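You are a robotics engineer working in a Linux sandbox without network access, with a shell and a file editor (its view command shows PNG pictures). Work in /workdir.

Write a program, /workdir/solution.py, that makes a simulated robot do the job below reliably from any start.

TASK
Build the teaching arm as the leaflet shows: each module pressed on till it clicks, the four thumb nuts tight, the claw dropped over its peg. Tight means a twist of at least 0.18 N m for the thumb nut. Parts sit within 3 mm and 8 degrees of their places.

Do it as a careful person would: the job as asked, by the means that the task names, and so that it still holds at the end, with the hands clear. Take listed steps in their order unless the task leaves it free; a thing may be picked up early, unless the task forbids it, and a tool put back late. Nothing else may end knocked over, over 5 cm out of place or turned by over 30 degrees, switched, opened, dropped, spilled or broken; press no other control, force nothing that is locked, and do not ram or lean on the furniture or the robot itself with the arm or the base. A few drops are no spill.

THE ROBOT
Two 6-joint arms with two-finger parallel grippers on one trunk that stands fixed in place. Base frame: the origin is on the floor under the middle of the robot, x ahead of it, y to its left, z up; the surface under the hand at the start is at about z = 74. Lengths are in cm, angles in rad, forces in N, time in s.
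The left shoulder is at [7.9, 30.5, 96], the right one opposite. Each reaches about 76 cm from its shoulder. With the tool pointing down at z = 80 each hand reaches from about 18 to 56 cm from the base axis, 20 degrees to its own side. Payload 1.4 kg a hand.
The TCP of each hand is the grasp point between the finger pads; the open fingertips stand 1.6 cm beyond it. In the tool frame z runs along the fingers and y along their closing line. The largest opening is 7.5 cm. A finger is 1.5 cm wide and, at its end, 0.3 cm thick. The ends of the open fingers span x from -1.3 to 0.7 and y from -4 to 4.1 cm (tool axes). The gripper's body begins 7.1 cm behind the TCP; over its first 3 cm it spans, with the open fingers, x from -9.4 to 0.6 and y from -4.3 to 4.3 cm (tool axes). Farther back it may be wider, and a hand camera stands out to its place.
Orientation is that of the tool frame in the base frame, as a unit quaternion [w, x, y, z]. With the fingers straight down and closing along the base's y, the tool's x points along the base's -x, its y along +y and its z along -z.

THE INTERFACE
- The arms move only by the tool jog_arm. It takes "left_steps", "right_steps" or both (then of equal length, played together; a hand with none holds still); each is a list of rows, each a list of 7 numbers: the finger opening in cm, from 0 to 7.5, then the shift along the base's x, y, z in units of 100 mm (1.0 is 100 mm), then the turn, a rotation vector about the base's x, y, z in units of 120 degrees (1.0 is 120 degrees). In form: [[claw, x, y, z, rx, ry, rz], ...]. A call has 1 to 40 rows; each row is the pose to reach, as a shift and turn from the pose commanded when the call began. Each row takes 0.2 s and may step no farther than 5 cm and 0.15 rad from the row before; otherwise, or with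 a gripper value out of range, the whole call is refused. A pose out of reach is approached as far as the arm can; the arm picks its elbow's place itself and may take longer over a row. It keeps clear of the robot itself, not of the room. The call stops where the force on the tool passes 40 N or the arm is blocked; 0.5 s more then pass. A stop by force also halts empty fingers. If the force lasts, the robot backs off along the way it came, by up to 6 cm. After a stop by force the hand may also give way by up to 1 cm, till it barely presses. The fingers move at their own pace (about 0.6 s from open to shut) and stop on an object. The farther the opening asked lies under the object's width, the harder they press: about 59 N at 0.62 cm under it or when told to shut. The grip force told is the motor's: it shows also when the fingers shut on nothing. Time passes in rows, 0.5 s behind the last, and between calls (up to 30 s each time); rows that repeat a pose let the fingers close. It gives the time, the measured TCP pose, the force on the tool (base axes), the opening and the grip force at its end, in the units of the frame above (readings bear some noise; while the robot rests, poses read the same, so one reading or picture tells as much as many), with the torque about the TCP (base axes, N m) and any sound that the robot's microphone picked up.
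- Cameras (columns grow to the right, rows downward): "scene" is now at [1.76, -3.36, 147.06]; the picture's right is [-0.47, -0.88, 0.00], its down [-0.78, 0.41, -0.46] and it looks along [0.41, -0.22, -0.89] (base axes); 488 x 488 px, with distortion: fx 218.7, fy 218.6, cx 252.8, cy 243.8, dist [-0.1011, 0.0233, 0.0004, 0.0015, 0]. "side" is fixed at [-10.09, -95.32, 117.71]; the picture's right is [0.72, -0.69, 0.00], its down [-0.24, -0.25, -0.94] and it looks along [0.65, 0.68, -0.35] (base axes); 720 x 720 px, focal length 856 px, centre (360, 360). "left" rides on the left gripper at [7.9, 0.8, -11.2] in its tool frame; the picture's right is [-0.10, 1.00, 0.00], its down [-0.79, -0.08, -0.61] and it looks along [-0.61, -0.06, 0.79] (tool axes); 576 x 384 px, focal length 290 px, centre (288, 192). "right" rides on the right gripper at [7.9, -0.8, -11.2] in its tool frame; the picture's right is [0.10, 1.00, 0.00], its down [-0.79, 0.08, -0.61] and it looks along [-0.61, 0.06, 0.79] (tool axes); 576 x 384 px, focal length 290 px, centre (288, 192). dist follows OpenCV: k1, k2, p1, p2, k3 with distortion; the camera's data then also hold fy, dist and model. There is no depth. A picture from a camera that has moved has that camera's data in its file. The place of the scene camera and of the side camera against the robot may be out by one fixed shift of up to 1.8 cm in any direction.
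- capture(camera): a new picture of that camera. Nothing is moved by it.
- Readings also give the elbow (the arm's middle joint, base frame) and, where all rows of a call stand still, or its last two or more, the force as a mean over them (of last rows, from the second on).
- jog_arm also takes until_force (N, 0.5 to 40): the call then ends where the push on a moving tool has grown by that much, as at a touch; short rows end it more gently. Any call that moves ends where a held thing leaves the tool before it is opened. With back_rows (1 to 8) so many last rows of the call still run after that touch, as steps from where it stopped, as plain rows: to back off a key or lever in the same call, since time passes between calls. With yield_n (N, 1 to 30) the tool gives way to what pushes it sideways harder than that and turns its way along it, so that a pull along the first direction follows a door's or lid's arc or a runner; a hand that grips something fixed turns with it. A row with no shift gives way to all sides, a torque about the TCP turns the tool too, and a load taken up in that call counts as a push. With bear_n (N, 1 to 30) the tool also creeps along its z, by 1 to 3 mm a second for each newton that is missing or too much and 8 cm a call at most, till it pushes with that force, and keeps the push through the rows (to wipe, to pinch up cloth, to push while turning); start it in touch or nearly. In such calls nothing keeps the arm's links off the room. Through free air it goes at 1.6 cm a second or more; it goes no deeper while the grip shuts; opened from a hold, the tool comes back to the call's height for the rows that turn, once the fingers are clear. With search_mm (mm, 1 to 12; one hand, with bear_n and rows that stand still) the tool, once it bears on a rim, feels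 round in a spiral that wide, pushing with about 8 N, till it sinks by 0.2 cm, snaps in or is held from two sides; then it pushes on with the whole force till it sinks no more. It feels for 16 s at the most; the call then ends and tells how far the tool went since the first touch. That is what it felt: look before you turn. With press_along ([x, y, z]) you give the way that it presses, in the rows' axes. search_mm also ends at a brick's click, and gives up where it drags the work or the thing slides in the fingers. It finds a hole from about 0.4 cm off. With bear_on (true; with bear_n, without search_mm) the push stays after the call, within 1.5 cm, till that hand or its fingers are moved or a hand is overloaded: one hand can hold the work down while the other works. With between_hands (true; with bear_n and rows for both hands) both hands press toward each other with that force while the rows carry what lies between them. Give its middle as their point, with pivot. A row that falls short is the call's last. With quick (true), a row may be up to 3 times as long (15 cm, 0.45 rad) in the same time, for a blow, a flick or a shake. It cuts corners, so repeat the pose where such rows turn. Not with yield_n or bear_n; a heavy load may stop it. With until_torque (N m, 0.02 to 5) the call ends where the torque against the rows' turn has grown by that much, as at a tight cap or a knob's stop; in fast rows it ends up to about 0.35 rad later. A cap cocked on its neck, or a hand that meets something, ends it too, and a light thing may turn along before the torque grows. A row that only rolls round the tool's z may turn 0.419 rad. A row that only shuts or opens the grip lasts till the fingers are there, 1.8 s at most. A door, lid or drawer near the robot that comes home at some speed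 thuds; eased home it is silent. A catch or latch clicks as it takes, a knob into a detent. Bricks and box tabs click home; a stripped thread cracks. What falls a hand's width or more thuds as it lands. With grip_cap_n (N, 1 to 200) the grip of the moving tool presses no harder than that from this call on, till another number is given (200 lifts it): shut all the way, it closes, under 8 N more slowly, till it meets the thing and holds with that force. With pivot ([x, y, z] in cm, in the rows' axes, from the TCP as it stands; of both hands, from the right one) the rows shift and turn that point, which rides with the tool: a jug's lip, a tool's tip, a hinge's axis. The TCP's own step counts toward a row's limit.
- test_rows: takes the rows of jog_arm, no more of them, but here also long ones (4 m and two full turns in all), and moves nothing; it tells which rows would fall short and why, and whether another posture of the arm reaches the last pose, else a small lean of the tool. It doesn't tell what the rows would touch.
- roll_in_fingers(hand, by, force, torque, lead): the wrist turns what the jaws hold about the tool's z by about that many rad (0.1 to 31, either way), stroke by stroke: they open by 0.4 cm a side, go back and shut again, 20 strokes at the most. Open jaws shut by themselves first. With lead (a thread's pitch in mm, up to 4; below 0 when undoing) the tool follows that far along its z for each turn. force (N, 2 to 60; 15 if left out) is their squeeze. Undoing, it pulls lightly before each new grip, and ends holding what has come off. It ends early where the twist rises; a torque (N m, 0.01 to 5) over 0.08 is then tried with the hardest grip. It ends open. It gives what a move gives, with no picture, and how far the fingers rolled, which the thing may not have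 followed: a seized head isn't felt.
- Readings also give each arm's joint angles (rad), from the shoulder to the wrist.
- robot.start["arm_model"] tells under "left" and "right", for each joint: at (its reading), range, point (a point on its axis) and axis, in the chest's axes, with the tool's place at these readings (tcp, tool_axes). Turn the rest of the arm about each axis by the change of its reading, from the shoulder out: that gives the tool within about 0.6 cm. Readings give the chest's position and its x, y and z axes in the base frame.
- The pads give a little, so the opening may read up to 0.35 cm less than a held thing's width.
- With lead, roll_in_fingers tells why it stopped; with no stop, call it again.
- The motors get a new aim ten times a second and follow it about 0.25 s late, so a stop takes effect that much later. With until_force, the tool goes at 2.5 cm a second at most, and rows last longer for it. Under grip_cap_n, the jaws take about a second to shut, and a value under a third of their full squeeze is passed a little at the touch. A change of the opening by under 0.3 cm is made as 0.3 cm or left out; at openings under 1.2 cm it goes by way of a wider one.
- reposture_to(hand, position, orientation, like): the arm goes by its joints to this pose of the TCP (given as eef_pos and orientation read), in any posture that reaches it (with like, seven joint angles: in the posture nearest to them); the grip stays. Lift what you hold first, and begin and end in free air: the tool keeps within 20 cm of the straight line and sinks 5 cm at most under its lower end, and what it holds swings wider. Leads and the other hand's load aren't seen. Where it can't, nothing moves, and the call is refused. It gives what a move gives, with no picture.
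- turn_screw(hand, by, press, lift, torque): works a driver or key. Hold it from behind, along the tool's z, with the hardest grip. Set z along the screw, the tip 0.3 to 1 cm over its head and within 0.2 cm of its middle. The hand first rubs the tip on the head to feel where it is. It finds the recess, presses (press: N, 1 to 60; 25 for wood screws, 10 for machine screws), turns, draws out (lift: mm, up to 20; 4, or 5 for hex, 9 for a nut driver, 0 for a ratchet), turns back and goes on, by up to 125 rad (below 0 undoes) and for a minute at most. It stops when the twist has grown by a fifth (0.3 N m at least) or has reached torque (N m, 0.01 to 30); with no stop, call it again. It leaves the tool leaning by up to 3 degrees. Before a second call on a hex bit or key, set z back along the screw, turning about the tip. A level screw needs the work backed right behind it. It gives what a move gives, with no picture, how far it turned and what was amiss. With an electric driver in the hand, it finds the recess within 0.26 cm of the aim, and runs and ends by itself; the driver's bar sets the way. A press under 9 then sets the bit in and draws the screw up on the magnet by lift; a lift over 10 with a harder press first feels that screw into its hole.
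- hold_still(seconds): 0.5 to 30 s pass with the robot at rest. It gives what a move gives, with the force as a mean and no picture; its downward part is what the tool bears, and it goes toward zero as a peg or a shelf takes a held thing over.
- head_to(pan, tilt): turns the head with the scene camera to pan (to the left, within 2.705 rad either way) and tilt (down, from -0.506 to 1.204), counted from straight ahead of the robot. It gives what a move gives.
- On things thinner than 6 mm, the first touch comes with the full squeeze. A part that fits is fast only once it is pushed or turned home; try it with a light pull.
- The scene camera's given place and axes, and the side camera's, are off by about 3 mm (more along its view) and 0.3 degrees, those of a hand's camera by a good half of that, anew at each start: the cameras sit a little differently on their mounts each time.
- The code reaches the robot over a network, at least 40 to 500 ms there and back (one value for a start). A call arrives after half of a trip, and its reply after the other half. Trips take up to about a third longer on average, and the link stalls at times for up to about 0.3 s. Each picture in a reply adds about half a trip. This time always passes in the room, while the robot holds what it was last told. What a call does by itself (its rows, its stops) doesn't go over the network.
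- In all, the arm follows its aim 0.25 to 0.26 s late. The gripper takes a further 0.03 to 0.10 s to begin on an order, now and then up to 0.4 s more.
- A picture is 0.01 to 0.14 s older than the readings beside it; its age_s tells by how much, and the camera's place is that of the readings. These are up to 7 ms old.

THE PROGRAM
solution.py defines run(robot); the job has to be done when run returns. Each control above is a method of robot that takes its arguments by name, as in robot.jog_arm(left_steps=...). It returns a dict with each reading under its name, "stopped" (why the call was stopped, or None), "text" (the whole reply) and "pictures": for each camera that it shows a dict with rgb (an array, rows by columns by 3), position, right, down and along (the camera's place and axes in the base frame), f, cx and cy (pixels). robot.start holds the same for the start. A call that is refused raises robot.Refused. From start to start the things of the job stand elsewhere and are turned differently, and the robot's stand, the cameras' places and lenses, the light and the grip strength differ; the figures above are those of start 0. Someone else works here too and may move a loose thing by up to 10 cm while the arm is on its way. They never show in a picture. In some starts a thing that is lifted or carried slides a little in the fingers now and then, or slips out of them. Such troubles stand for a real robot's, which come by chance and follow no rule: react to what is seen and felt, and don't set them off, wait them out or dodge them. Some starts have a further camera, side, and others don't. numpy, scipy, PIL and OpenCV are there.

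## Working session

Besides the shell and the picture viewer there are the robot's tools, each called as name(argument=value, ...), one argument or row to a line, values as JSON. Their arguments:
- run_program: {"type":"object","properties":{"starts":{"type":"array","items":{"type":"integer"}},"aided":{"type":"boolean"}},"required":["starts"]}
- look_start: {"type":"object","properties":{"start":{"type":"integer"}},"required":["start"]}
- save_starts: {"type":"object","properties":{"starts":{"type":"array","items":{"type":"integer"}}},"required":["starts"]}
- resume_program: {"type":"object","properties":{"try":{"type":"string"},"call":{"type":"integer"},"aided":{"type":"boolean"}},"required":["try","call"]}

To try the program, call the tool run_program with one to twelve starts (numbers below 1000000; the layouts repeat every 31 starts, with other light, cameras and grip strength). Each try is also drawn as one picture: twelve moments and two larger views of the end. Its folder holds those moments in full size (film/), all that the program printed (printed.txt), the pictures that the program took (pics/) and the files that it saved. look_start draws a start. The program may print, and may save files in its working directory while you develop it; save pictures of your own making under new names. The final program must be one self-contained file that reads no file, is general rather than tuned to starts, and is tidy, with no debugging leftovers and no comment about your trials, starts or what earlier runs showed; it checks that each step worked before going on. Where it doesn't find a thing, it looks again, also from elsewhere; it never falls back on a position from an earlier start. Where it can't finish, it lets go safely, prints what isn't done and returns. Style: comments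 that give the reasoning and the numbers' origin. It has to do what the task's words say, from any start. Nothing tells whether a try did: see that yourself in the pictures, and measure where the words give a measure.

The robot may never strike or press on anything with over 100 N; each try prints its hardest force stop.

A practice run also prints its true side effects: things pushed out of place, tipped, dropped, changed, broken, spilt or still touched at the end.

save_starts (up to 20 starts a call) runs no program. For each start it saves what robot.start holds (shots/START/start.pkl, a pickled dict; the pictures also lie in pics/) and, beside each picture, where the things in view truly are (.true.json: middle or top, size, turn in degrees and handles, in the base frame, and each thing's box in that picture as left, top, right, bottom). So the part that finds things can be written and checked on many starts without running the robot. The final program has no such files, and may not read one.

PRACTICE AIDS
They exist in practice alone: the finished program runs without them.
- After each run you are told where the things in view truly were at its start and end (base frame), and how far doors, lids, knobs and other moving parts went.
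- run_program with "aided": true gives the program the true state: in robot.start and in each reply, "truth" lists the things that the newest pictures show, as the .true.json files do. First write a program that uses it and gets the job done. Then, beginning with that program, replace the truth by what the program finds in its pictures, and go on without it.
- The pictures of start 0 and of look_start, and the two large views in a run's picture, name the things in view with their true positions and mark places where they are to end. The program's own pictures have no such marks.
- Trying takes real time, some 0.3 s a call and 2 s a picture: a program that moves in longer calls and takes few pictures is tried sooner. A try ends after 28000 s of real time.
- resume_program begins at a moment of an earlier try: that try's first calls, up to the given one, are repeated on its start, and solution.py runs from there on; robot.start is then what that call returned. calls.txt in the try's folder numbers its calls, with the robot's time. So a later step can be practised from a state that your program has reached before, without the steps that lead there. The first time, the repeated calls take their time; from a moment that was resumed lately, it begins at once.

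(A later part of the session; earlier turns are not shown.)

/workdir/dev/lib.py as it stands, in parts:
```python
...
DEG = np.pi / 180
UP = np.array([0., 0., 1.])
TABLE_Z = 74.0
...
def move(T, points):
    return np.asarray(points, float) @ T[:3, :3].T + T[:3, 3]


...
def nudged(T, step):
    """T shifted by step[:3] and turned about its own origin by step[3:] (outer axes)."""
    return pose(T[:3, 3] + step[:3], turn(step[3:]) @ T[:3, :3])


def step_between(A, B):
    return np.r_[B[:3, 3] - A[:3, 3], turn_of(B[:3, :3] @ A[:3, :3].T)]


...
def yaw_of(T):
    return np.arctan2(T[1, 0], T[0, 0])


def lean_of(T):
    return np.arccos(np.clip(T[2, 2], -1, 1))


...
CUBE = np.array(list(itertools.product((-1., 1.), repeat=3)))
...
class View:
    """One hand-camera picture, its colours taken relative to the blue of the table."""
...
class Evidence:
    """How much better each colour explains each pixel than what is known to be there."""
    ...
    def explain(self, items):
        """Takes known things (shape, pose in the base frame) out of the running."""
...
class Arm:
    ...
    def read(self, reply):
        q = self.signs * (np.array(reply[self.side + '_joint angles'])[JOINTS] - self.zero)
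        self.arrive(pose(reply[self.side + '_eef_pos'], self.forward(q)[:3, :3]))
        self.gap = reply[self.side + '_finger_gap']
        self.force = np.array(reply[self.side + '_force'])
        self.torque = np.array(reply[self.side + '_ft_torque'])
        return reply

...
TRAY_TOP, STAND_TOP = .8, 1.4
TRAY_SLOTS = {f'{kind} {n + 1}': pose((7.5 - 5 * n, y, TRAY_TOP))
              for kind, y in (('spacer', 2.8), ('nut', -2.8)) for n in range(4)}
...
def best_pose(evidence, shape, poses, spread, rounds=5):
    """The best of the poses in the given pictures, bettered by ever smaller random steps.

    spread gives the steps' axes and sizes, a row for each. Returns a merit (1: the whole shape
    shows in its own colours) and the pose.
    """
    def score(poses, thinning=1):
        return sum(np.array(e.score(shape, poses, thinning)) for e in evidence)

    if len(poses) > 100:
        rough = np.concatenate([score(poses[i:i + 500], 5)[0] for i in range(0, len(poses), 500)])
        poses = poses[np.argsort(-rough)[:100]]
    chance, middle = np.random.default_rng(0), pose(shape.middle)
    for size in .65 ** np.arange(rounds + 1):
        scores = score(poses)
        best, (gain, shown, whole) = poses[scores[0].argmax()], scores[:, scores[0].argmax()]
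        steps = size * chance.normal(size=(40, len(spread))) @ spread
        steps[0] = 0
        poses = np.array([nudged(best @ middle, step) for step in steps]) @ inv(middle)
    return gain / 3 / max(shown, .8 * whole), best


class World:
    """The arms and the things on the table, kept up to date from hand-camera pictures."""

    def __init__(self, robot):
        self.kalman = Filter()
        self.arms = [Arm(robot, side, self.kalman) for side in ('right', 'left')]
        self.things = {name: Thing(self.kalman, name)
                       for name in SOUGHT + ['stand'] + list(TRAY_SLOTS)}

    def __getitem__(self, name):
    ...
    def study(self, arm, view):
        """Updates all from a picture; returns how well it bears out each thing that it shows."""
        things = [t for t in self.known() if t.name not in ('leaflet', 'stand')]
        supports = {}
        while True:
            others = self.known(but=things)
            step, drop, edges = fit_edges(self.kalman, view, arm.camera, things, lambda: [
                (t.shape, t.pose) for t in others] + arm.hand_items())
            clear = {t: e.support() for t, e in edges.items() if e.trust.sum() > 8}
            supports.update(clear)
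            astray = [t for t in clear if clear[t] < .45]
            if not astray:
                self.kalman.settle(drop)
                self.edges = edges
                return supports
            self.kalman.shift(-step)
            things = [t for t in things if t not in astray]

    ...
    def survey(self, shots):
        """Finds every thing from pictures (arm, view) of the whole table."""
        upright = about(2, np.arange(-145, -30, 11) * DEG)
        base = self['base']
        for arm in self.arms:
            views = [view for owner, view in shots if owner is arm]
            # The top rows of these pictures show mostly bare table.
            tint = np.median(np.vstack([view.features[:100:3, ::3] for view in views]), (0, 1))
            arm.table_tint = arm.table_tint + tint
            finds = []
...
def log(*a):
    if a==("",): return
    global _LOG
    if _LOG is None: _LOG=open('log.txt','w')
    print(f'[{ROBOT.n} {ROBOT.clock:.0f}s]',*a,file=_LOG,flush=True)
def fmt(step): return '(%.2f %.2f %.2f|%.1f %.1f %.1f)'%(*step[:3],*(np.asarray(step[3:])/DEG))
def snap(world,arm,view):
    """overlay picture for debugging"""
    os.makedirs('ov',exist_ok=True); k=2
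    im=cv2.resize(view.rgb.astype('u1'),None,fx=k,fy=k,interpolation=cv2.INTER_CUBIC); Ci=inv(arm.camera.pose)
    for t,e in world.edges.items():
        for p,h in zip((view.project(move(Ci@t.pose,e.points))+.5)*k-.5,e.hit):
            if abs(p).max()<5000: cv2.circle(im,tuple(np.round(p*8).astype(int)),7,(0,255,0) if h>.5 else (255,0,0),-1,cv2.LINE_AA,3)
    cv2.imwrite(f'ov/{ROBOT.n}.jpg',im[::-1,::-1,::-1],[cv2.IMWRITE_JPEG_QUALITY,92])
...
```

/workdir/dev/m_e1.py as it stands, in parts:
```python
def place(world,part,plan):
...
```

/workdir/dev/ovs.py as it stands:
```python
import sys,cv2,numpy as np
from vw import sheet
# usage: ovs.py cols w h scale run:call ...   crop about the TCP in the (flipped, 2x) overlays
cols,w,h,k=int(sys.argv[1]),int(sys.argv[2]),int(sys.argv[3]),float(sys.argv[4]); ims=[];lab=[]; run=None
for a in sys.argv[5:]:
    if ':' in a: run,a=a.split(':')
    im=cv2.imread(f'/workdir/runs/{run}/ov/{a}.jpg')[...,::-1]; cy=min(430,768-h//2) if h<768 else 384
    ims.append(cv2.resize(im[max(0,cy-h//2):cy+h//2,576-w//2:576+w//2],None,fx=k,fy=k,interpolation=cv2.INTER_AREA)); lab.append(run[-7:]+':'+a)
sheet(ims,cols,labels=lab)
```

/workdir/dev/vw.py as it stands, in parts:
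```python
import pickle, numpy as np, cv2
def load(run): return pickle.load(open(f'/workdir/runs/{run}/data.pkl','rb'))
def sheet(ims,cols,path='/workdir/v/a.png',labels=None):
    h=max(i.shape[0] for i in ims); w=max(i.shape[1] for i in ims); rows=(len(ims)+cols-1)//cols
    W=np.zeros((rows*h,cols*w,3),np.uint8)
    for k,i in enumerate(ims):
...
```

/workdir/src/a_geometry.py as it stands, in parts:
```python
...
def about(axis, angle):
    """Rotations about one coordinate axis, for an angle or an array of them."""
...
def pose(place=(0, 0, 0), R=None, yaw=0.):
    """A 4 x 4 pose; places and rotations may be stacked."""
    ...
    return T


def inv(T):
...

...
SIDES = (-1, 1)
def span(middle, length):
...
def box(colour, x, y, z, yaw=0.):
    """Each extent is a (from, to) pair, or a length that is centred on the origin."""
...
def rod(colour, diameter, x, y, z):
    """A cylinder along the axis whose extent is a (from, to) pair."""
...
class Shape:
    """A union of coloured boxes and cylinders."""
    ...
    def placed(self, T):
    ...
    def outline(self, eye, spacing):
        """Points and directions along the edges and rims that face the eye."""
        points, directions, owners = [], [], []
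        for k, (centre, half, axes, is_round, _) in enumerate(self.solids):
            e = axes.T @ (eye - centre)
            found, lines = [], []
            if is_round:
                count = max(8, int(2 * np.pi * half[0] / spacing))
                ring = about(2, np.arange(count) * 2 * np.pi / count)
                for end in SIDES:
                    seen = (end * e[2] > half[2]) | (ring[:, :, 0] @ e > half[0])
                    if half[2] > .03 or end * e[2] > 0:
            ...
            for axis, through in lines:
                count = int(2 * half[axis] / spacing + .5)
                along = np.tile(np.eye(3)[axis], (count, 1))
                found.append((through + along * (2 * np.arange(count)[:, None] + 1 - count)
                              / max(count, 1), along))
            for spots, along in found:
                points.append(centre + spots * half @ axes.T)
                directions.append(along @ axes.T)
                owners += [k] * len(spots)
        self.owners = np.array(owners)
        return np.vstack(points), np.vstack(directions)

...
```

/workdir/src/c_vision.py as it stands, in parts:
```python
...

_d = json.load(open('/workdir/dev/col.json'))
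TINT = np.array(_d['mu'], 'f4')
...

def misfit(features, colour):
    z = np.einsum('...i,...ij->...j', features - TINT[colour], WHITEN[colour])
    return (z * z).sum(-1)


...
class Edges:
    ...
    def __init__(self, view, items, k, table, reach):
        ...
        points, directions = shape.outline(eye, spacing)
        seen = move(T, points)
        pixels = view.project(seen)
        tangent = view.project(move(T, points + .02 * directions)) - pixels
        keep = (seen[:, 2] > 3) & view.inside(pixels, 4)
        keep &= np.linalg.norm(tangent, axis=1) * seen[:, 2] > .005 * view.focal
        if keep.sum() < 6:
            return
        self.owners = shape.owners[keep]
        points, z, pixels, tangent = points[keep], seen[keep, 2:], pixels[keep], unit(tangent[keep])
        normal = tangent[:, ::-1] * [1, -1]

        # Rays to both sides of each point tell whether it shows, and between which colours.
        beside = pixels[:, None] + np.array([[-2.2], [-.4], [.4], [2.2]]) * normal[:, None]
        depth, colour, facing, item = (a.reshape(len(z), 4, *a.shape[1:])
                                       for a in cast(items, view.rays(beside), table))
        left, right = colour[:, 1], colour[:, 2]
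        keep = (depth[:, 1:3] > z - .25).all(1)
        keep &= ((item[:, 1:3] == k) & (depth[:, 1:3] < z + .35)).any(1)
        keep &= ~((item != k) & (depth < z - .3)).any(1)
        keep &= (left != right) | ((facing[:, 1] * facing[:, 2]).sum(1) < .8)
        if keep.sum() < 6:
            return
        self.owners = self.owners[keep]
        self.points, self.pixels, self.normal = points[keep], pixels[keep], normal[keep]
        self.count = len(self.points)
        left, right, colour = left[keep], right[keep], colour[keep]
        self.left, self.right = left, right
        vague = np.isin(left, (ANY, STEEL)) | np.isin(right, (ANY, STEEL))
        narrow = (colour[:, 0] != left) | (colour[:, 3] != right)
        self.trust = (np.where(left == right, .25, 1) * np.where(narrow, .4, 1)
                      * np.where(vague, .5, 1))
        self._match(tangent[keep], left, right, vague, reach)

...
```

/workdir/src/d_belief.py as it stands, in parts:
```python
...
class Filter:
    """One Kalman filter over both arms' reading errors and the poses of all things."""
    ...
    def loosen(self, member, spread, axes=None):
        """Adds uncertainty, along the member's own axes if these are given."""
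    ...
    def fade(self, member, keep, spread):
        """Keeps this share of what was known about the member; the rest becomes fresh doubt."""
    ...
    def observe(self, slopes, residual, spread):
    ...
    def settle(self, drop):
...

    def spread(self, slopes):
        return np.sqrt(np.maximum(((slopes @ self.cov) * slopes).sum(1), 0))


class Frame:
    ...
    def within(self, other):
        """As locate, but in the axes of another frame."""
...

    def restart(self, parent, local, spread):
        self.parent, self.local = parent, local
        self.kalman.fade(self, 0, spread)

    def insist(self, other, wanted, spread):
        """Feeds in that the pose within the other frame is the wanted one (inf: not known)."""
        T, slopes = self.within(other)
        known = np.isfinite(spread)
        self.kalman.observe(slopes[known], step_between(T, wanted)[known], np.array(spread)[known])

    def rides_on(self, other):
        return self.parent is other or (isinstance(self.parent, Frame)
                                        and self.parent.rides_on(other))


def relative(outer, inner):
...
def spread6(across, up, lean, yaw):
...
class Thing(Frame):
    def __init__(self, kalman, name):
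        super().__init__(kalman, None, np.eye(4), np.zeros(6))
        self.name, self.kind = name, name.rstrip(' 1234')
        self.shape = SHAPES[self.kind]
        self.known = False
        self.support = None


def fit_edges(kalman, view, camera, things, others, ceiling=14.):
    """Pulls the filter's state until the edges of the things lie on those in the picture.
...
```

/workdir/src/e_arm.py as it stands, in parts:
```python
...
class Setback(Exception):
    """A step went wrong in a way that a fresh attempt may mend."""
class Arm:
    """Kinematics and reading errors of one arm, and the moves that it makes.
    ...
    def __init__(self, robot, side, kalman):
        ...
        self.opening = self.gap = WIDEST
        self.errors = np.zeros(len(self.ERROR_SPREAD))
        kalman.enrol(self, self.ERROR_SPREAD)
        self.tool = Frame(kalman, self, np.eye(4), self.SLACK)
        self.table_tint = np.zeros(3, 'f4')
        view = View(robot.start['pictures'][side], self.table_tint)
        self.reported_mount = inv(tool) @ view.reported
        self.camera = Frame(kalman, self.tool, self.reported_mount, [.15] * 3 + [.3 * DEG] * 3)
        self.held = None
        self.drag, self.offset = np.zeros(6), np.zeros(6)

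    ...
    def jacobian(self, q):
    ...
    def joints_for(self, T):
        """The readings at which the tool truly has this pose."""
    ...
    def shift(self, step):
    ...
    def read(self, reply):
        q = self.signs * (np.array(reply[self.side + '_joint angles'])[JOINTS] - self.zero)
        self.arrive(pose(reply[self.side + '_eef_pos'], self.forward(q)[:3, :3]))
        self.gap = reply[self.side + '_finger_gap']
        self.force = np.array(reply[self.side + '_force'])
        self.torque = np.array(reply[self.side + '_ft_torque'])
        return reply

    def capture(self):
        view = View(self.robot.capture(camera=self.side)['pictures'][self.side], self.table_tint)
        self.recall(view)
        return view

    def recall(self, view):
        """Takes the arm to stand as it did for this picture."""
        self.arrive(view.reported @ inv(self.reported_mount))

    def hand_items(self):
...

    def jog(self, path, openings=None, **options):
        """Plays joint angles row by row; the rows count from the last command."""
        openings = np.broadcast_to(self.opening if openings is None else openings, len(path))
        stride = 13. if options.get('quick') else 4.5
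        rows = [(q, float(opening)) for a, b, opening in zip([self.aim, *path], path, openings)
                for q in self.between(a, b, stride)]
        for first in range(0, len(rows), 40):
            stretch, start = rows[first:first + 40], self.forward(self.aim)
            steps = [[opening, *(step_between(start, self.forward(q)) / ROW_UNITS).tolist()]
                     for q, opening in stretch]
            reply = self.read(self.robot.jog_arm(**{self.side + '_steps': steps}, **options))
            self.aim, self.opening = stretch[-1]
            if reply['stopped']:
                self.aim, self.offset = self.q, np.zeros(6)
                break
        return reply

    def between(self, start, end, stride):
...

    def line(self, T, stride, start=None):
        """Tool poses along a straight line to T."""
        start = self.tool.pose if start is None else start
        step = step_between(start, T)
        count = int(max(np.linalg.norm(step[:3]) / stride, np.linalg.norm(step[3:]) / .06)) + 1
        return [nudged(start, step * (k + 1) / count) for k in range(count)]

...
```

```bash
cd /workdir; mkdir -p old; cp -r src old/src1; cat > src/b_shapes.py <<'E'


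# ---------------------------------------------------------------- the kit's shapes
# Sizes are in cm, measured in hand-camera pictures of the kit. Each shape has its origin in the
# middle of its underside (under its socket, if it has one) and its x along the base's when fitted.

BASE_TOP, TRAY_TOP, STAND_TOP = 1.385, .8, 1.4
STUDS = [(x, y) for y in (3.6, -3.6) for x in (-8.7, .3)]       # those far from the robot first
LEAFLET_SLOPE = 1.08


def seat_wall(x, y, length, width):
    """The low white wall around a module's seat on the base."""
    thick, z = .29, (BASE_TOP, 1.87)
    return ([box(WHITE, span(x, length), span(y + s * (width - thick) / 2, thick), z) for s in SIDES]
            + [box(WHITE, span(x + s * (length - thick) / 2, thick), span(y, width), z) for s in SIDES])


def claw_link(side, start, end):
    dx, dy = np.subtract(end, start)
    x, y = np.add(start, end) / 2
    return box(GREY, span(x, np.hypot(dx, dy)), span(side * y, .59), (.02, 1.13),
               side * np.arctan2(dy, dx))


SHAPES = {kind: Shape(solids) for kind, solids in {
    'base': [box(SLATE, 21.76, 13., (.77, BASE_TOP)),
             *[rod(STEEL, .56, x, y, (BASE_TOP, 5.6)) for x, y in STUDS],
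             *[rod(ALU, .56, x, y, (5.6, 6.38)) for x, y in STUDS],
             *seat_wall(-4.21, 0, 4.65, 2.67), *seat_wall(6.79, -3.79, 6.29, 3.69),
             *seat_wall(6.79, 3.02, 6.27, 4.67),
             *[rod(BLACK, 3.17, a * 9.48, b * 5.08, (0, .15)) for a in SIDES for b in SIDES]],
    'battery': [box(BLUE, 5.52, 2.93, (0, 1.78))],
    'board': [box(BLACK, 5.48, 3.91, (0, 1.35)), box(GREEN, 5.28, 3.7, (1.35, 1.44)),
              box(WHITE, span(1.39, 1.38), 2.37, (1.44, 1.71)),
              box(GOLD, span(1.39, .43), 1.55, (1.71, 2.34)),
              box(BLACK, span(-1.28, 1.36), span(-.08, 1.36), (1.44, 1.56)),
              box(WHITE, span(-1.31, 2.2), span(1.4, .59), (1.44, 1.62))],
    'radio': [box(RED, 1.35, 2.34, (0, 1.93)), box(ALU, .83, 1.66, (1.93, 1.97))],
    'servo': [box(BLACK, 3.92, 1.93, (0, 1.11)), box(STEEL, 3.92, 1.93, (1.11, 2.29)),
              box(BLACK, 3.92, 1.93, (2.29, 3.5)), rod(WHITE, 1.48, 0, 0, (3.5, 4.42)),
              box(GOLD, .97, .55, (4.42, 5.22))],
    'spacer': [rod(ALU, 1.39, 0, 0, (0, 3.77)), rod(BLACK, .63, 0, 0, (-.01, 3.78))],
    'nut': [rod(GOLD, 2.58, 0, 0, (0, 1.235)), rod(ANY, .6, 0, 0, (-.01, 1.245))],
    'deck': [box(ORANGE, 11.08, 5.2, (0, .54)),
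             *[box(ORANGE, span(s * 4.5, 2.18), 9.37, (0, .54)) for s in SIDES],
             *[rod(ANY, .68, a * 4.5, b * 3.6, (.53, .55)) for a in SIDES for b in SIDES],
             rod(ANY, 1.59, 0, 0, (.53, .55))],
    'disc': [rod(WHITE, 5.18, 0, 0, (0, 1.27)), box(GREY, 1.34, .79, (1.27, 2.16))],
    'shoulder': [box(ORANGE, 4.2, 2.4, (0, .79)), box(BLACK, 4.15, 2.34, (.79, 3.35)),
                 box(GREY, 1.36, .83, (3.35, 4.24)), rod(WHITE, 2.01, 0, (-1.4, 1.4), 2.08)],
    'upper': [*[box(ORANGE, 2.96, span(s * 1.33, .3), (0, 5.75)) for s in SIDES],
              box(SLATE, 2.74, 2.36, (0, 1.35)), box(GREY, 2.74, 2.36, (4.98, 5.75)),
              box(GREY, 1.34, .84, (5.75, 6.63)),
              *[rod(ANY, 1.05, 0, span(s * 1.33, .32), z) for s in SIDES for z in (2.28, 3.99)]],
    'elbow': [box(BLACK, 3.15, 1.94, (0, 2.66)), box(GREY, 1.36, .83, (2.66, 3.54)),
              rod(WHITE, 1.5, 0, (-1.19, 1.19), 1.68)],
    'forearm': [box(ORANGE, 2.76, 2.38, (0, 1.74)), box(ORANGE, (1.38, 8.94), 1.93, (0, .45)),
                *[box(ORANGE, (1.38, 5.77), span(s * 1.05, .28), (0, 1.74)) for s in SIDES],
                box(GREY, 1.32, .81, (1.74, 2.63)), box(GREY, span(7.49, 1.36), .81, (.45, 1.34))],
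    'head': [box(WHITE, 2.18, 2.57, (0, 2.35)), rod(BLACK, 1.25, (1.09, 1.57), 0, 1.57)],
    'claw': [box(BLACK, 2.95, 3.31, (0, 1.97)),
             *[rod(WHITE, 1.39, .49, s * .8, (1.97, 2.19)) for s in SIDES],
             *[claw_link(s, (1.39, 1.31), (3.65, 2.28)) for s in SIDES],
             *[claw_link(s, (3.65, 2.28), (6., 1.41)) for s in SIDES]],
    'tray': [box(WHITE, 19.98, 9.95, (0, .7))],
    'stand': [box(WHITE, 10.35, 7.89, (0, .34)),
              *[box(WHITE, span(s * 4.5, .8), 7.89, (0, STAND_TOP - .05)) for s in SIDES]],
    'leaflet': [box(WHITE, (.5, 16.), 42., (0, .2)),
                *Shape([box(WHITE, (0, 30.), 41.5, (-.4, 0)), box(ANY, (.8, 29.2), 39.9, (0, .02))])
                .placed(pose((0, 0, .3), about(1, -LEAFLET_SLOPE)))],
}.items()}
E
python - <<'E'
import re
s=open('/workdir/src/c_vision.py').read()
a=s.index("_d = json.load"); b=s.index("def misfit")
new='''# Each colour's features less the table's, as they spread in hand pictures of the kit:
# three means, three standard deviations and the correlations 0-1, 0-2 and 1-2.
COLOURS = np.array([
    (0, 0, 0, .5, .5, .8, 0, 0, 0),                                 # anything
    (-.003, .003, -.061, .026, .025, .182, -.05, .09, -.11),        # table
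    (.121, -.064, -1.161, .054, .055, .268, -.62, .40, -.44),       # black
    (.153, -.089, -.493, .026, .027, .167, -.08, -.03, .01),        # slate
    (.141, -.080, -.562, .033, .034, .281, -.36, .24, -.33),        # grey
    (.186, -.175, .240, .028, .026, .197, -.12, -.09, -.06),        # white
    (.755, -.656, -.277, .141, .160, .288, -.53, -.32, .17),        # orange
    (.350, -.898, -.329, .087, .120, .289, -.12, -.12, .15),        # gold
    (-.357, -.561, -.570, .283, .104, .253, -.23, .43, -.16),       # green
    (1.174, -.023, -.882, .137, .089, .277, -.01, -.09, -.04),      # red
    (-.249, .392, -.504, .139, .110, .345, -.51, .41, -.35),        # blue
    (.167, -.139, .048, .036, .041, .195, -.59, .14, -.21),         # aluminium
    (.065, -.021, -.505, .067, .054, .232, -.80, -.24, .21),        # steel
    (.164, -.119, -.783, .031, .033, .215, -.30, .24, -.26),        # finger
])
TINT = COLOURS[:, :3].astype('f4')
WHITEN = np.array([np.linalg.cholesky(np.linalg.inv(
    np.outer(row[:3], row[:3]) * [[1, row[3], row[4]], [row[3], 1, row[5]], [row[4], row[5], 1]]))
    for row in COLOURS[:, 3:]], 'f4')


'''
s=s[:a]+new+s[b:]
s=s.replace("        self.owners = shape.owners[keep]\n","").replace("        self.owners = self.owners[keep]\n","").replace("        self.left, self.right = left, right\n","")
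open('/workdir/src/c_vision.py','w').write(s)
s=open('/workdir/src/a_geometry.py').read()
s=s.replace("points, directions, owners = [], [], []","points, directions = [], []").replace("                owners += [k] * len(spots)\n","").replace("        self.owners = np.array(owners)\n","").replace("for k, (centre, half, axes, is_round, _) in enumerate(self.solids):","for centre, half, axes, is_round, _ in self.solids:")
open('/workdir/src/a_geometry.py','w').write(s)
E
cd dev; python ovs.py 2 1152 768 .5 014_start14:252 014_start14:254 014_start14:258 014_start14:260 2>&1 | tail -1; grep -n "===== deck" ../runs/014_start14/log.txt; ls ../runs/014_start14/ov | sort -n | awk '$1>225 && $1<270' | tr '\n' ' '
```

```text
TypeError: 'NoneType' object is not subscriptable
262:[246 331s] ===== deck left 90.0 10.0 4.6 3.6
226.jpg 229.jpg 231.jpg 233.jpg 235.jpg 237.jpg 239.jpg 241.jpg 243.jpg 246.jpg 248.jpg 250.jpg 253.jpg 255.jpg 257.jpg 259.jpg 261.jpg 263.jpg 266.jpg 269.jpg 
```

```bash
cd /workdir/dev; python ovs.py 2 900 600 .6 014_start14:248 014_start14:255 014_start14:257 014_start14:266; sed -n 262,290p ../runs/014_start14/log.txt | grep -v look | cut -c1-150
```

```text
[246 331s] ===== deck left 90.0 10.0 4.6 3.6
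[248 336s] hover err (-0.19 0.06 -4.86|0.6 0.6 0.3)
[250 339s] err (0.09 0.05 -2.20|0.3 -0.1 0.2)
[251 341s] err (0.05 -0.06 0.06|-0.1 -0.1 -0.1) [-2.2  0.5  2.2]
[252 342s] gap 2.14 50.5  [-6.6  1.3  1.9]
[252 342s] in hand (-0.00 0.07 0.00|-0.3 0.0 -0.1)
[253 342s] seen (-0.06 -0.03 -0.02|0.0 -0.1 0.3)
[255 344s] lifted (-0.02 -0.00 0.01|0.0 -0.1 0.0) gap 2.14 sd (0.02 0.02 0.04|0.2 0.2 0.1)
[257 347s] hover (0.08 -0.41 3.97|-0.9 0.1 -0.8) sd (0.03 0.04 0.03|0.2 0.2 0.2) F [0.2 0.1 0.4]
[259 350s] first (-0.11 -0.20 1.89|-0.3 0.0 -0.1) sd (0.03 0.03 0.03|0.2 0.2 0.1) F [-1.4  0.6  1.2]
[261 352s]  try 0 (-0.02 -0.02 1.09|-0.3 0.0 0.0) sd (0.03 0.03 0.03|0.3 0.2 0.2) F [-1.8  1.1  0. ]
[261 352s] ENTERED 0
[262 354s] down (-0.00 0.07 0.10|-0.2 0.1 0.0) sd (0.08 0.08 0.08|0.3 0.3 0.3) F [-0.8 -0.7  2. ]
[263 354s] pressed seen (0.02 0.06 0.08|-0.3 -0.0 0.0) sd (0.02 0.03 0.03|0.3 0.2 0.2) F [-0.8 -0.7  2. ]
[266 357s] released (0.03 0.09 -0.02|0.1 -0.1 -0.1) sd (0.03 0.04 0.04|0.4 0.3 0.3) F [ 1.2 -0.2 -2.2]
[266 357s] ===== disc right 105.0 29.999999999999996 7.5 6.6
[269 366s] hover err (-0.36 0.24 -4.72|0.5 0.4 1.0)
[271 369s] err (-0.18 0.11 -2.42|-0.0 0.1 0.2)
```

View /workdir/v/a.png

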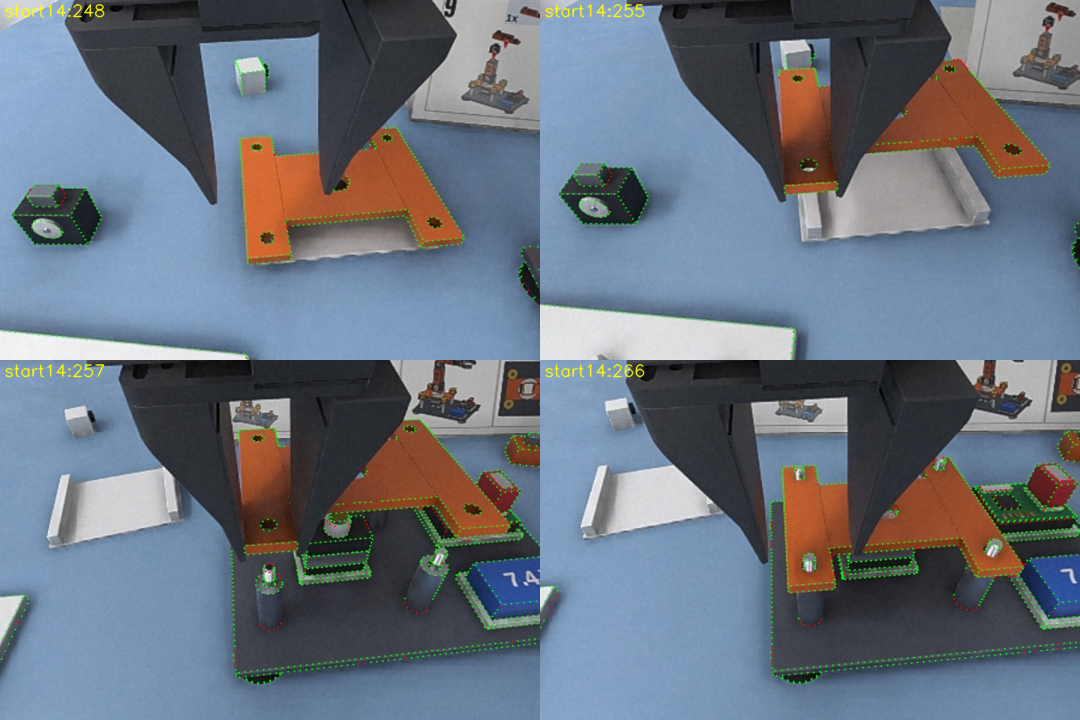

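```bash
cd /workdir; python - <<'E'
def sub(path,pairs):
    s=open(path).read()
    for a,b in pairs:
        assert s.count(a)==1,(path,a,s.count(a)); s=s.replace(a,b)
    open(path,'w').write(s)
sub('src/d_belief.py',[
("""    def spread(self, slopes):
        return np.sqrt(np.maximum(((slopes @ self.cov) * slopes).sum(1), 0))
""","""    def spread(self, slopes):                                                     #DEV
        return np.sqrt(np.maximum(((slopes @ self.cov) * slopes).sum(1), 0))      #DEV
                                                                                  #DEV
    def save(self):
        return self.cov.copy(), [dict(vars(member)) for member in self.members]

    def restore(self, saved):
        \"\"\"Takes back a guess that the picture did not bear out.\"\"\"
        self.cov = saved[0].copy()
        for member, state in zip(self.members, saved[1]):
            vars(member).update(state)
"""),
("""
    def rides_on(self, other):
        return self.parent is other or (isinstance(self.parent, Frame)
                                        and self.parent.rides_on(other))
""",""),
("""        self.known = False
        self.support = None
""","""        self.found = False
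        self.support = 0.

    def chain(self):
        \"\"\"This thing, the one that it stands on, and so on down.\"\"\"
        return [self] + (self.parent.chain() if isinstance(self.parent, Thing) else [])

    @property
    def known(self):
        return all(thing.found for thing in self.chain())

    def rest_on(self, parent, local, spread):
        self.parent, self.local, self.found = parent, local, True
        self.kalman.fade(self, 0, spread)
"""),
("""    def restart(self, parent, local, spread):
        self.parent, self.local = parent, local
        self.kalman.fade(self, 0, spread)

""",""),
("""        \"\"\"Feeds in that the pose within the other frame is the wanted one (inf: not known).\"\"\"
        T, slopes = self.within(other)
        known = np.isfinite(spread)
        self.kalman.observe(slopes[known], step_between(T, wanted)[known], np.array(spread)[known])
""","""        \"\"\"Feeds in that the pose within the other frame is the wanted one.\"\"\"
        T, slopes = self.within(other)
        self.kalman.observe(slopes, step_between(T, wanted), spread)
"""),
])
sub('src/e_arm.py',[
("        self.held = None\n","        self.held, self.clicks = None, 0\n"),
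("""        self.gap = reply[self.side + '_finger_gap']
""","""        self.gap, self.squeeze = reply[self.side + '_finger_gap'], reply[self.side + '_finger_force']
"""),
("""        self.torque = np.array(reply[self.side + '_ft_torque'])
        return reply

    def capture(self):
        view = View(self.robot.capture(camera=self.side)['pictures'][self.side], self.table_tint)
""","""        self.torque = np.array(reply[self.side + '_ft_torque'])

    def listen(self, reply):
        heard = str(reply.get('heard'))
        self.clicks += 'snap' in heard or 'click' in heard
        if reply.get('heard') or reply.get('stopped'): log('   HEARD', heard, reply.get('stopped'))   #DEV
        return reply

    def capture(self):
        reply = self.listen(self.robot.capture(camera=self.side))
        view = View(reply['pictures'][self.side], self.table_tint)
"""),
("""            reply = self.read(self.robot.jog_arm(**{self.side + '_steps': steps}, **options))
            self.aim, self.opening = stretch[-1]
            if reply['stopped']:
                self.aim, self.offset = self.q, np.zeros(6)
                break
        return reply
""","""            reply = self.listen(self.robot.jog_arm(**{self.side + '_steps': steps}, quick=quick))
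            self.read(reply)
            self.aim, self.opening = stretch[-1]
            if reply['stopped']:
                # A stop sets the command to the reading.
                self.aim, self.offset = self.q, np.zeros(6)
                raise Setback(reply['stopped'])
"""),
("def jog(self, path, openings=None, **options):","def jog(self, path, openings=None, quick=False):"),
("stride = 13. if options.get('quick') else 4.5","stride = 13. if quick else 4.5"),
])
s=open('src/e_arm.py').read()
s=s[:s.index("    def line(self, T, stride")]+'''    def line(self, waypoints, stride, start=None):
        """Tool poses along straight lines through the waypoints."""
        poses = [self.tool.pose if start is None else start]
        for T in waypoints:
            origin, step = poses[-1], step_between(poses[-1], T)
            count = int(max(np.linalg.norm(step[:3]) / stride, np.linalg.norm(step[3:]) / .09)) + 1
            poses += [nudged(origin, step * (k + 1) / count) for k in range(count)]
        return poses[1:]

    def rows_for(self, poses):
        """Commands that lead the tool through the poses, allowing for each joint's friction."""
        path = self.joints_for(np.array(poses))
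        if not np.isfinite(path).all():
            raise Setback('the arm cannot reach that far')
        rows = []
        for before, q in zip(np.vstack([self.q, path]), path):
            self.drag = np.clip(self.drag + 4 * (q - before), -self.STICTION, self.STICTION)
            rows.append(q + self.drag + self.offset)
        return rows

    def give(self, force, point):
        """How far beyond its place each joint is to be sent to push with this force at a point.

        The wrist is far softer than the arm, so a command that merely lies below a tilted tool
        would push along the fingers and shove the work aside.
        """
        lever = point - self.tool.pose[:3, 3]
        return self.jacobian(self.q).T @ np.r_[force, np.cross(lever, force)] / 100 / self.STIFFNESS

    def steer(self, *waypoints, stride=1., free=True):
        """Straight moves; where they end free of any touch, they show what commands are off by."""
        rows = self.rows_for(self.line(waypoints, stride))
        self.jog(rows + rows[-1:])
        if free:
            self.offset = self.aim - self.q - self.drag
'''
open('src/e_arm.py','w').write(s)
E
cat > src/f_world.py <<'E'


# ---------------------------------------------------------------- finding and following things

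TRAY_SLOTS = {f'{kind} {n + 1}': pose((7.5 - 5 * n, y, TRAY_TOP))
              for kind, y in (('spacer', 2.8), ('nut', -2.8)) for n in range(4)}
# Large and many-coloured things are sought first, so that small ones can't be seen in them.
SOUGHT = ['base', 'leaflet', 'tray', 'deck', 'board', 'battery', 'radio', 'disc', 'forearm',
          'upper', 'claw', 'shoulder', 'servo', 'elbow', 'head']
PLATEAUS = {'tray': TRAY_TOP, 'stand': STAND_TOP, 'base': BASE_TOP, 'deck': .55}
# The kit is laid out with its x to the robot's right, give or take 45 degrees.
LAID_OUT = about(2, np.arange(-145, -30, 11) * DEG)
UPRIGHT = about(2, np.arange(0, 360, 12) * DEG)
TOPPLED = np.concatenate([UPRIGHT @ about(axis, angle * DEG) for axis, angle in
                          ((0, 90), (0, -90), (1, 90), (1, -90), (0, 180))])
HALF_TURN = pose(yaw=np.pi)
FLAT_STEPS = [0, 1, 5]          # the ways in which a thing can move on a level surface
# The leaflet is found by its foot, with a strip of table before it.
LEAFLET_FOOT = Shape(Shape([box(WHITE, (0, 9), 41.5, (-.2, 0))]).placed(
    pose(R=about(1, -LEAFLET_SLOPE))) + [box(TABLE, (-2.5, 0), 41.5, (0, .1))])
# The share of a thing's expected edges that shows when it is where it is thought to be is
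# about 0.8, and under 0.4 when it is not.
SURE, ASTRAY = .6, .45


def best_pose(evidence, shape, poses, spread, rounds=5):
    """The best of the poses in the given pictures, bettered by ever smaller random steps.

    spread gives the steps' axes and sizes, a row for each. Returns a merit (1: the whole shape
    shows in its own colours) and the pose.
    """
    def score(poses, thinning=1):
        return sum(np.array(e.score(shape, poses, thinning)) for e in evidence)

    if len(poses) > 100:
        rough = np.concatenate([score(poses[i:i + 500], 5)[0] for i in range(0, len(poses), 500)])
        poses = poses[np.argsort(-rough)[:100]]
    chance, middle = np.random.default_rng(0), pose(shape.middle)
    for size in .65 ** np.arange(rounds + 1):
        scores = score(poses)
        best, (gain, shown, whole) = poses[scores[0].argmax()], scores[:, scores[0].argmax()]
        steps = size * chance.normal(size=(40, len(spread))) @ spread
        steps[0] = 0
        poses = np.array([nudged(best @ middle, step) for step in steps]) @ inv(middle)
    return gain / 3 / max(shown, .8 * whole), best


class World:
    """The arms and the things on the table, kept up to date from hand-camera pictures."""

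    def __init__(self, robot):
        self.kalman = Filter()
        self.arms = [Arm(robot, side, self.kalman) for side in ('right', 'left')]
        self.things = {name: Thing(self.kalman, name)
                       for name in SOUGHT + ['stand'] + list(TRAY_SLOTS)}
        for name, slot in TRAY_SLOTS.items():
            self[name].rest_on(self['tray'], slot, spread6(.04, .02, .5, 0))
        self['stand'].rest_on(self['deck'], pose(-UP * STAND_TOP), spread6(.05, 0, 0, 1))

    def __getitem__(self, name):
        return self.things[name]

    def known(self, but=()):
        return [t for t in self.things.values() if t.known and t not in but]

    def family(self, thing):
        """The thing and all that stands on it."""
        return [t for t in self.things.values()
                if t is thing or t.found and thing in t.chain() and t.name != 'stand']

    def ground(self, places):
        """The height of the level surface under each place."""
        level = np.full(len(places), TABLE_Z)
        for thing in self.known():
            if thing.name in PLATEAUS:
                inside = (abs(move(inv(thing.pose), places)[:, :2]) < thing.shape.high[:2]).all(1)
                level[inside] = np.maximum(level[inside], thing.pose[2, 3] + PLATEAUS[thing.name])
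        return level

    # ---- following

    def study(self, arm, view):
        """Updates all from a picture; returns how well it bears out each thing that it shows."""
        things = [t for t in self.known() if t.name not in ('leaflet', 'stand')]
        supports = {}
        while True:
            others = self.known(but=things)
            step, drop, edges = fit_edges(self.kalman, view, arm.camera, things, lambda: [
                (t.shape, t.pose) for t in others] + arm.hand_items())
            clear = {t: e.support() for t, e in edges.items() if e.trust.sum() > 8}
            supports.update(clear)
            astray = [t for t in clear if clear[t] < ASTRAY]
            if not astray:
                self.kalman.settle(drop)
                self.edges = edges; snap(self, arm, view, supports)     #DEV
                return supports
            self.kalman.shift(-step)
            things = [t for t in things if t not in astray]

    def shown(self, thing, supports):
        return max(supports.get(t, 0) for t in self.family(thing))

    def confirm(self, arm, view, supports, thing):
        """Makes sure that the picture shows the thing, and what it stands on, where they are."""
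        for doubted in dict.fromkeys([thing.chain()[-1], thing]):
            if self.shown(doubted, supports) < SURE:
                if not self.recover(arm, view, doubted):
                    doubted.found = False
                    raise Setback(f'the {doubted.name} is not where it was')
                supports = self.study(arm, view)
        for stray, support in supports.items():
            near = np.linalg.norm(stray.pose[:3, 3] - arm.tool.pose[:3, 3]) < 25
            if support < .25 and near and stray.parent is None and stray is not thing:
                self.find(arm, view, stray)

    def follow_held(self, arm, view):
        """As study, allowing that the thing in the hand has slid along the pads."""
        thing, before = arm.held, self.kalman.save()
        supports = self.study(arm, view)
        if supports.get(thing, 0) < max(SURE, .88 * thing.support):
            steady = self.kalman.save()
            self.kalman.restore(before)
            slide = np.array([.4, .03, .4, DEG, 10 * DEG, DEG])
            self.kalman.loosen(thing, slide)
            slid = self.study(arm, view)
            if slid.get(thing, 0) < ASTRAY and self.relock(arm, view, thing, 2 * slide):
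                slid = self.study(arm, view)
            if slid.get(thing, 0) > max(ASTRAY, supports.get(thing, 0) + .04):
                log('   SLID', fmt(step_between(before[1][self.kalman.members.index(thing)]['local'], thing.local)), supports.get(thing), slid[thing])   #DEV
                supports = slid
            else:
                self.kalman.restore(steady)
        thing.support = supports.get(thing, 0)
        return supports

    # ---- searching

    def evidence(self, arm, view, but=()):
        return Evidence(view, arm.camera.pose,
                        [(t.shape, t.pose) for t in self.known(but)] + arm.hand_items())

    def whole_shape(self, thing):
        family = self.family(thing)
        if len(family) == 1:
            return thing.shape
        return Shape([solid for t in family for solid in t.shape.placed(inv(thing.pose) @ t.pose)])

    def search(self, thing, evidence, turns, levels):
        """Where the thing shows best when lying on one of the levels, and how convincingly."""
        shape = self.whole_shape(thing)
        cell = .3 + .06 * shape.radius
        poses, spots_at = [], {}
        for R, level in itertools.product(turns, levels):
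            height = round(level - (CUBE * (shape.high - shape.low) / 2 @ R[2]).min(), 2)
            if (level, height) not in spots_at:
                spots = np.unique((evidence.spots(shape, height)[:, :2] / cell).round(), axis=0)
                spots = np.c_[spots * cell, np.full(len(spots), height)]
                keep = (spots[:, 0] > 20) & (spots[:, 0] < 88) & (abs(spots[:, 1]) < 85)
                if thing.name != 'deck':
                    keep &= abs(self.ground(spots) - level) < .1
                spots_at[level, height] = spots[keep]
            poses.append(pose(spots_at[level, height] - R @ shape.middle, R))
        poses = np.concatenate(poses)
        if not len(poses):
            return 0, None
        return best_pose([evidence], shape, poses, np.diag(spread6(.6 * cell, 0, 0, 6))[FLAT_STEPS])

    def recover(self, arm, view, thing):
        """Looks for a thing near its last place, then all over the picture."""
        return (self.relock(arm, view, thing, spread6(1, .3 if thing.parent else 0, 0, 8))
                or self.find(arm, view, thing))

    def relock(self, arm, view, thing, spread):
        """Catches a thing that is a little farther off than its edges can be followed."""
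        saved, shape = self.kalman.save(), self.whole_shape(thing)
        axes = thing.parent.pose[:3, :3] if thing.parent else np.eye(3)
        steps = np.diag(np.hypot(spread, spread6(0, .3, 0, 0))) @ np.kron(np.eye(2), axes.T)
        poses = np.array([nudged(thing.pose, step)
                          for step in np.random.default_rng(0).normal(size=(400, 6)) @ steps])
        _, T = best_pose([self.evidence(arm, view, self.family(thing))], shape, poses, steps / 2)
        seen = inv(arm.camera.pose) @ T
        self.kalman.loosen(thing, spread)
        if thing is not arm.held:
            self.kalman.loosen(arm, .1 * np.array(arm.ERROR_SPREAD))
        thing.found = True
        thing.insist(arm.camera, seen, [.2, .2, .6] + [4 * DEG] * 3)
        return self.accept(arm, view, thing, saved)

    def find(self, arm, view, thing):
        """Searches the whole picture for a thing that has been moved or has fallen."""
        saved, last = self.kalman.save(), thing.pose
        thing.found = False
        evidence = self.evidence(arm, view)
        levels = [TABLE_Z] + [t.pose[2, 3] + PLATEAUS[t.name] for t in self.known()
                              if t.name in PLATEAUS and thing.name not in ('base', 'tray')]
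        if thing.name == 'deck':
            levels = [TABLE_Z, TABLE_Z + STAND_TOP]
        finds = [self.search(thing, evidence, UPRIGHT, levels)]
        if thing.name not in PLATEAUS:
            merit, T = self.search(thing, evidence, TOPPLED, levels)
            finds.append((merit - .08, T))
        for merit, T in sorted(finds, key=lambda find: -find[0]):
            log('   find', thing.name, round(float(merit), 2), T is not None and (T[:3, 3].round(1), round(lean_of(T) / DEG)))   #DEV
            if merit < .2:
                break
            # Most parts look the same after half a turn: take the lesser turn then.
            shape = self.whole_shape(thing)
            turned = T @ pose(shape.middle) @ HALF_TURN @ pose(-shape.middle)
            gains = evidence.score(shape, np.array([T, turned]))[0]
            if gains[1] > .93 * gains[0] and (turned[:3, :3] * last[:3, :3]).sum() > (
                    T[:3, :3] * last[:3, :3]).sum():
                T = turned
            level = lean_of(T) < .1 and thing.name != 'deck'
            thing.rest_on(None, T, spread6(1, .05, .5, 6) if level else spread6(1, .4, 5, 6))
            if self.accept(arm, view, thing, saved):
                return True
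        self.kalman.restore(saved)
        return False

    def accept(self, arm, view, thing, saved):
        """Keeps a guess at a thing's place if the picture's edges bear it out."""
        support = self.shown(thing, self.study(arm, view))
        log('   guess', thing.name, round(float(support), 2), thing.pose[:3, 3], round(yaw_of(thing.pose) / DEG))   #DEV
        if support < SURE:
            self.kalman.restore(saved)
        return support >= SURE

    def read_peg(self, arm, view, disc):
        """Only its small peg shows how the round disc is turned, so that takes a near picture."""
        poses = disc.pose @ pose(yaw=np.arange(-90, 90, 4) * DEG)
        evidence = self.evidence(arm, view, but=[disc])
        T = poses[evidence.score(DISC_TOP, poses)[0].argmax()]
        if T[1, 0] > 0:
            T = T @ HALF_TURN
        log('   peg', round(yaw_of(disc.pose) / DEG), round(yaw_of(T) / DEG))   #DEV
        if abs(step_between(disc.pose, T)[5]) > 6 * DEG:
            disc.rest_on(None, T, spread6(.2, .05, .5, 5))
            self.study(arm, view)

    # ---- the first look round

    @staticmethod
    def take_tint(arm, views):
        """Takes the table's colour from the pictures' top rows, which show little else."""
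        tint = np.median(np.vstack([view.features[:100:3, ::3] for view in views]), (0, 1))
        arm.table_tint = arm.table_tint + tint
        for view in views:
            view.features -= tint

    def sight_base(self, arm, view):
        arm.recall(view)
        base = self['base']
        return self.search(base, self.evidence(arm, view, but=[base]), LAID_OUT, [TABLE_Z])

    def survey(self, shots):
        """Finds every thing from pictures (arm, view) of the whole table."""
        base, on_table = self['base'], spread6(1, .02, .1, 6)
        # The base's known shape first tells each arm how far off its readings are.
        for arm in self.arms:
            views = [view for owner, view in shots if owner is arm]
            self.take_tint(arm, views)
            finds = [self.sight_base(arm, view) for view in views]
            order = np.argsort([-merit for merit, _ in finds])
            merit, T = finds[order[0]]
            log('base merits', arm.side, np.array([m for m, _ in finds]))   #DEV
            if merit > .15:
                arm.recall(views[order[0]])
                seen = inv(arm.camera.pose) @ T
                if not base.known:
                    base.rest_on(None, T, spread6(10, .02, .1, 60))
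                base.insist(arm.camera, seen, [.6, .6, 2.] + [6 * DEG] * 3)
                for k in order:
                    arm.recall(views[k])
                    self.study(arm, views[k])
        evidence = []
        for arm, view in shots:
            arm.recall(view)
            evidence.append(self.evidence(arm, view))
        for name in SOUGHT[1:]:
            thing = self[name]
            if name == 'leaflet':
                # It stands behind the base, facing the robot.
                poses = np.array([pose(base.pose[:3, 3] + [x, y, 0], yaw=yaw * DEG)
                                  for x in range(10, 34, 2) for y in range(-15, 16, 3)
                                  for yaw in (-8, 0, 8)])
                finds = [(1, best_pose(evidence, LEAFLET_FOOT, poses,
                                       np.diag(on_table)[FLAT_STEPS])[1])]
            else:
                level = TABLE_Z + (STAND_TOP if name == 'deck' else 0)
                finds = [self.search(thing, e, LAID_OUT, [level]) for e in evidence]
            merit, T = max(finds, key=lambda find: find[0])
            thing.merit = round(float(merit), 2)   #DEV
            if merit > .2:
                before = self.known()
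                thing.rest_on(None, T, on_table)
                for e in evidence:
                    e.explain([(t.shape, t.pose) for t in self.known(but=before)])
        for arm, view in shots:
            arm.recall(view)
            for thing, support in self.study(arm, view).items():
                thing.support = max(thing.support, support)
        log('survey', {n: (getattr(self[n], 'merit', 0), round(float(self[n].support), 2)) for n in SOUGHT})   #DEV
        for name in SOUGHT[2:]:
            self[name].found &= self[name].support > ASTRAY
E
cat >> src/b_shapes.py <<'E'
# The disc's top in small tiles, fine enough to tell how its peg is turned.
DISC_TOP = Shape([box(GREY, 1.34, .79, (1.27, 2.16)), box(WHITE, 2.4, 2.4, (1.2, 1.27))])
E
python - <<'E'
s=open('/workdir/src/b_shapes.py').read()
s=s.replace("# The disc's top in small tiles, fine enough to tell how its peg is turned.","# The middle of the disc's top, which is all that tells how it is turned.")
open('/workdir/src/b_shapes.py','w').write(s)
E
```

```text
(no output)
```

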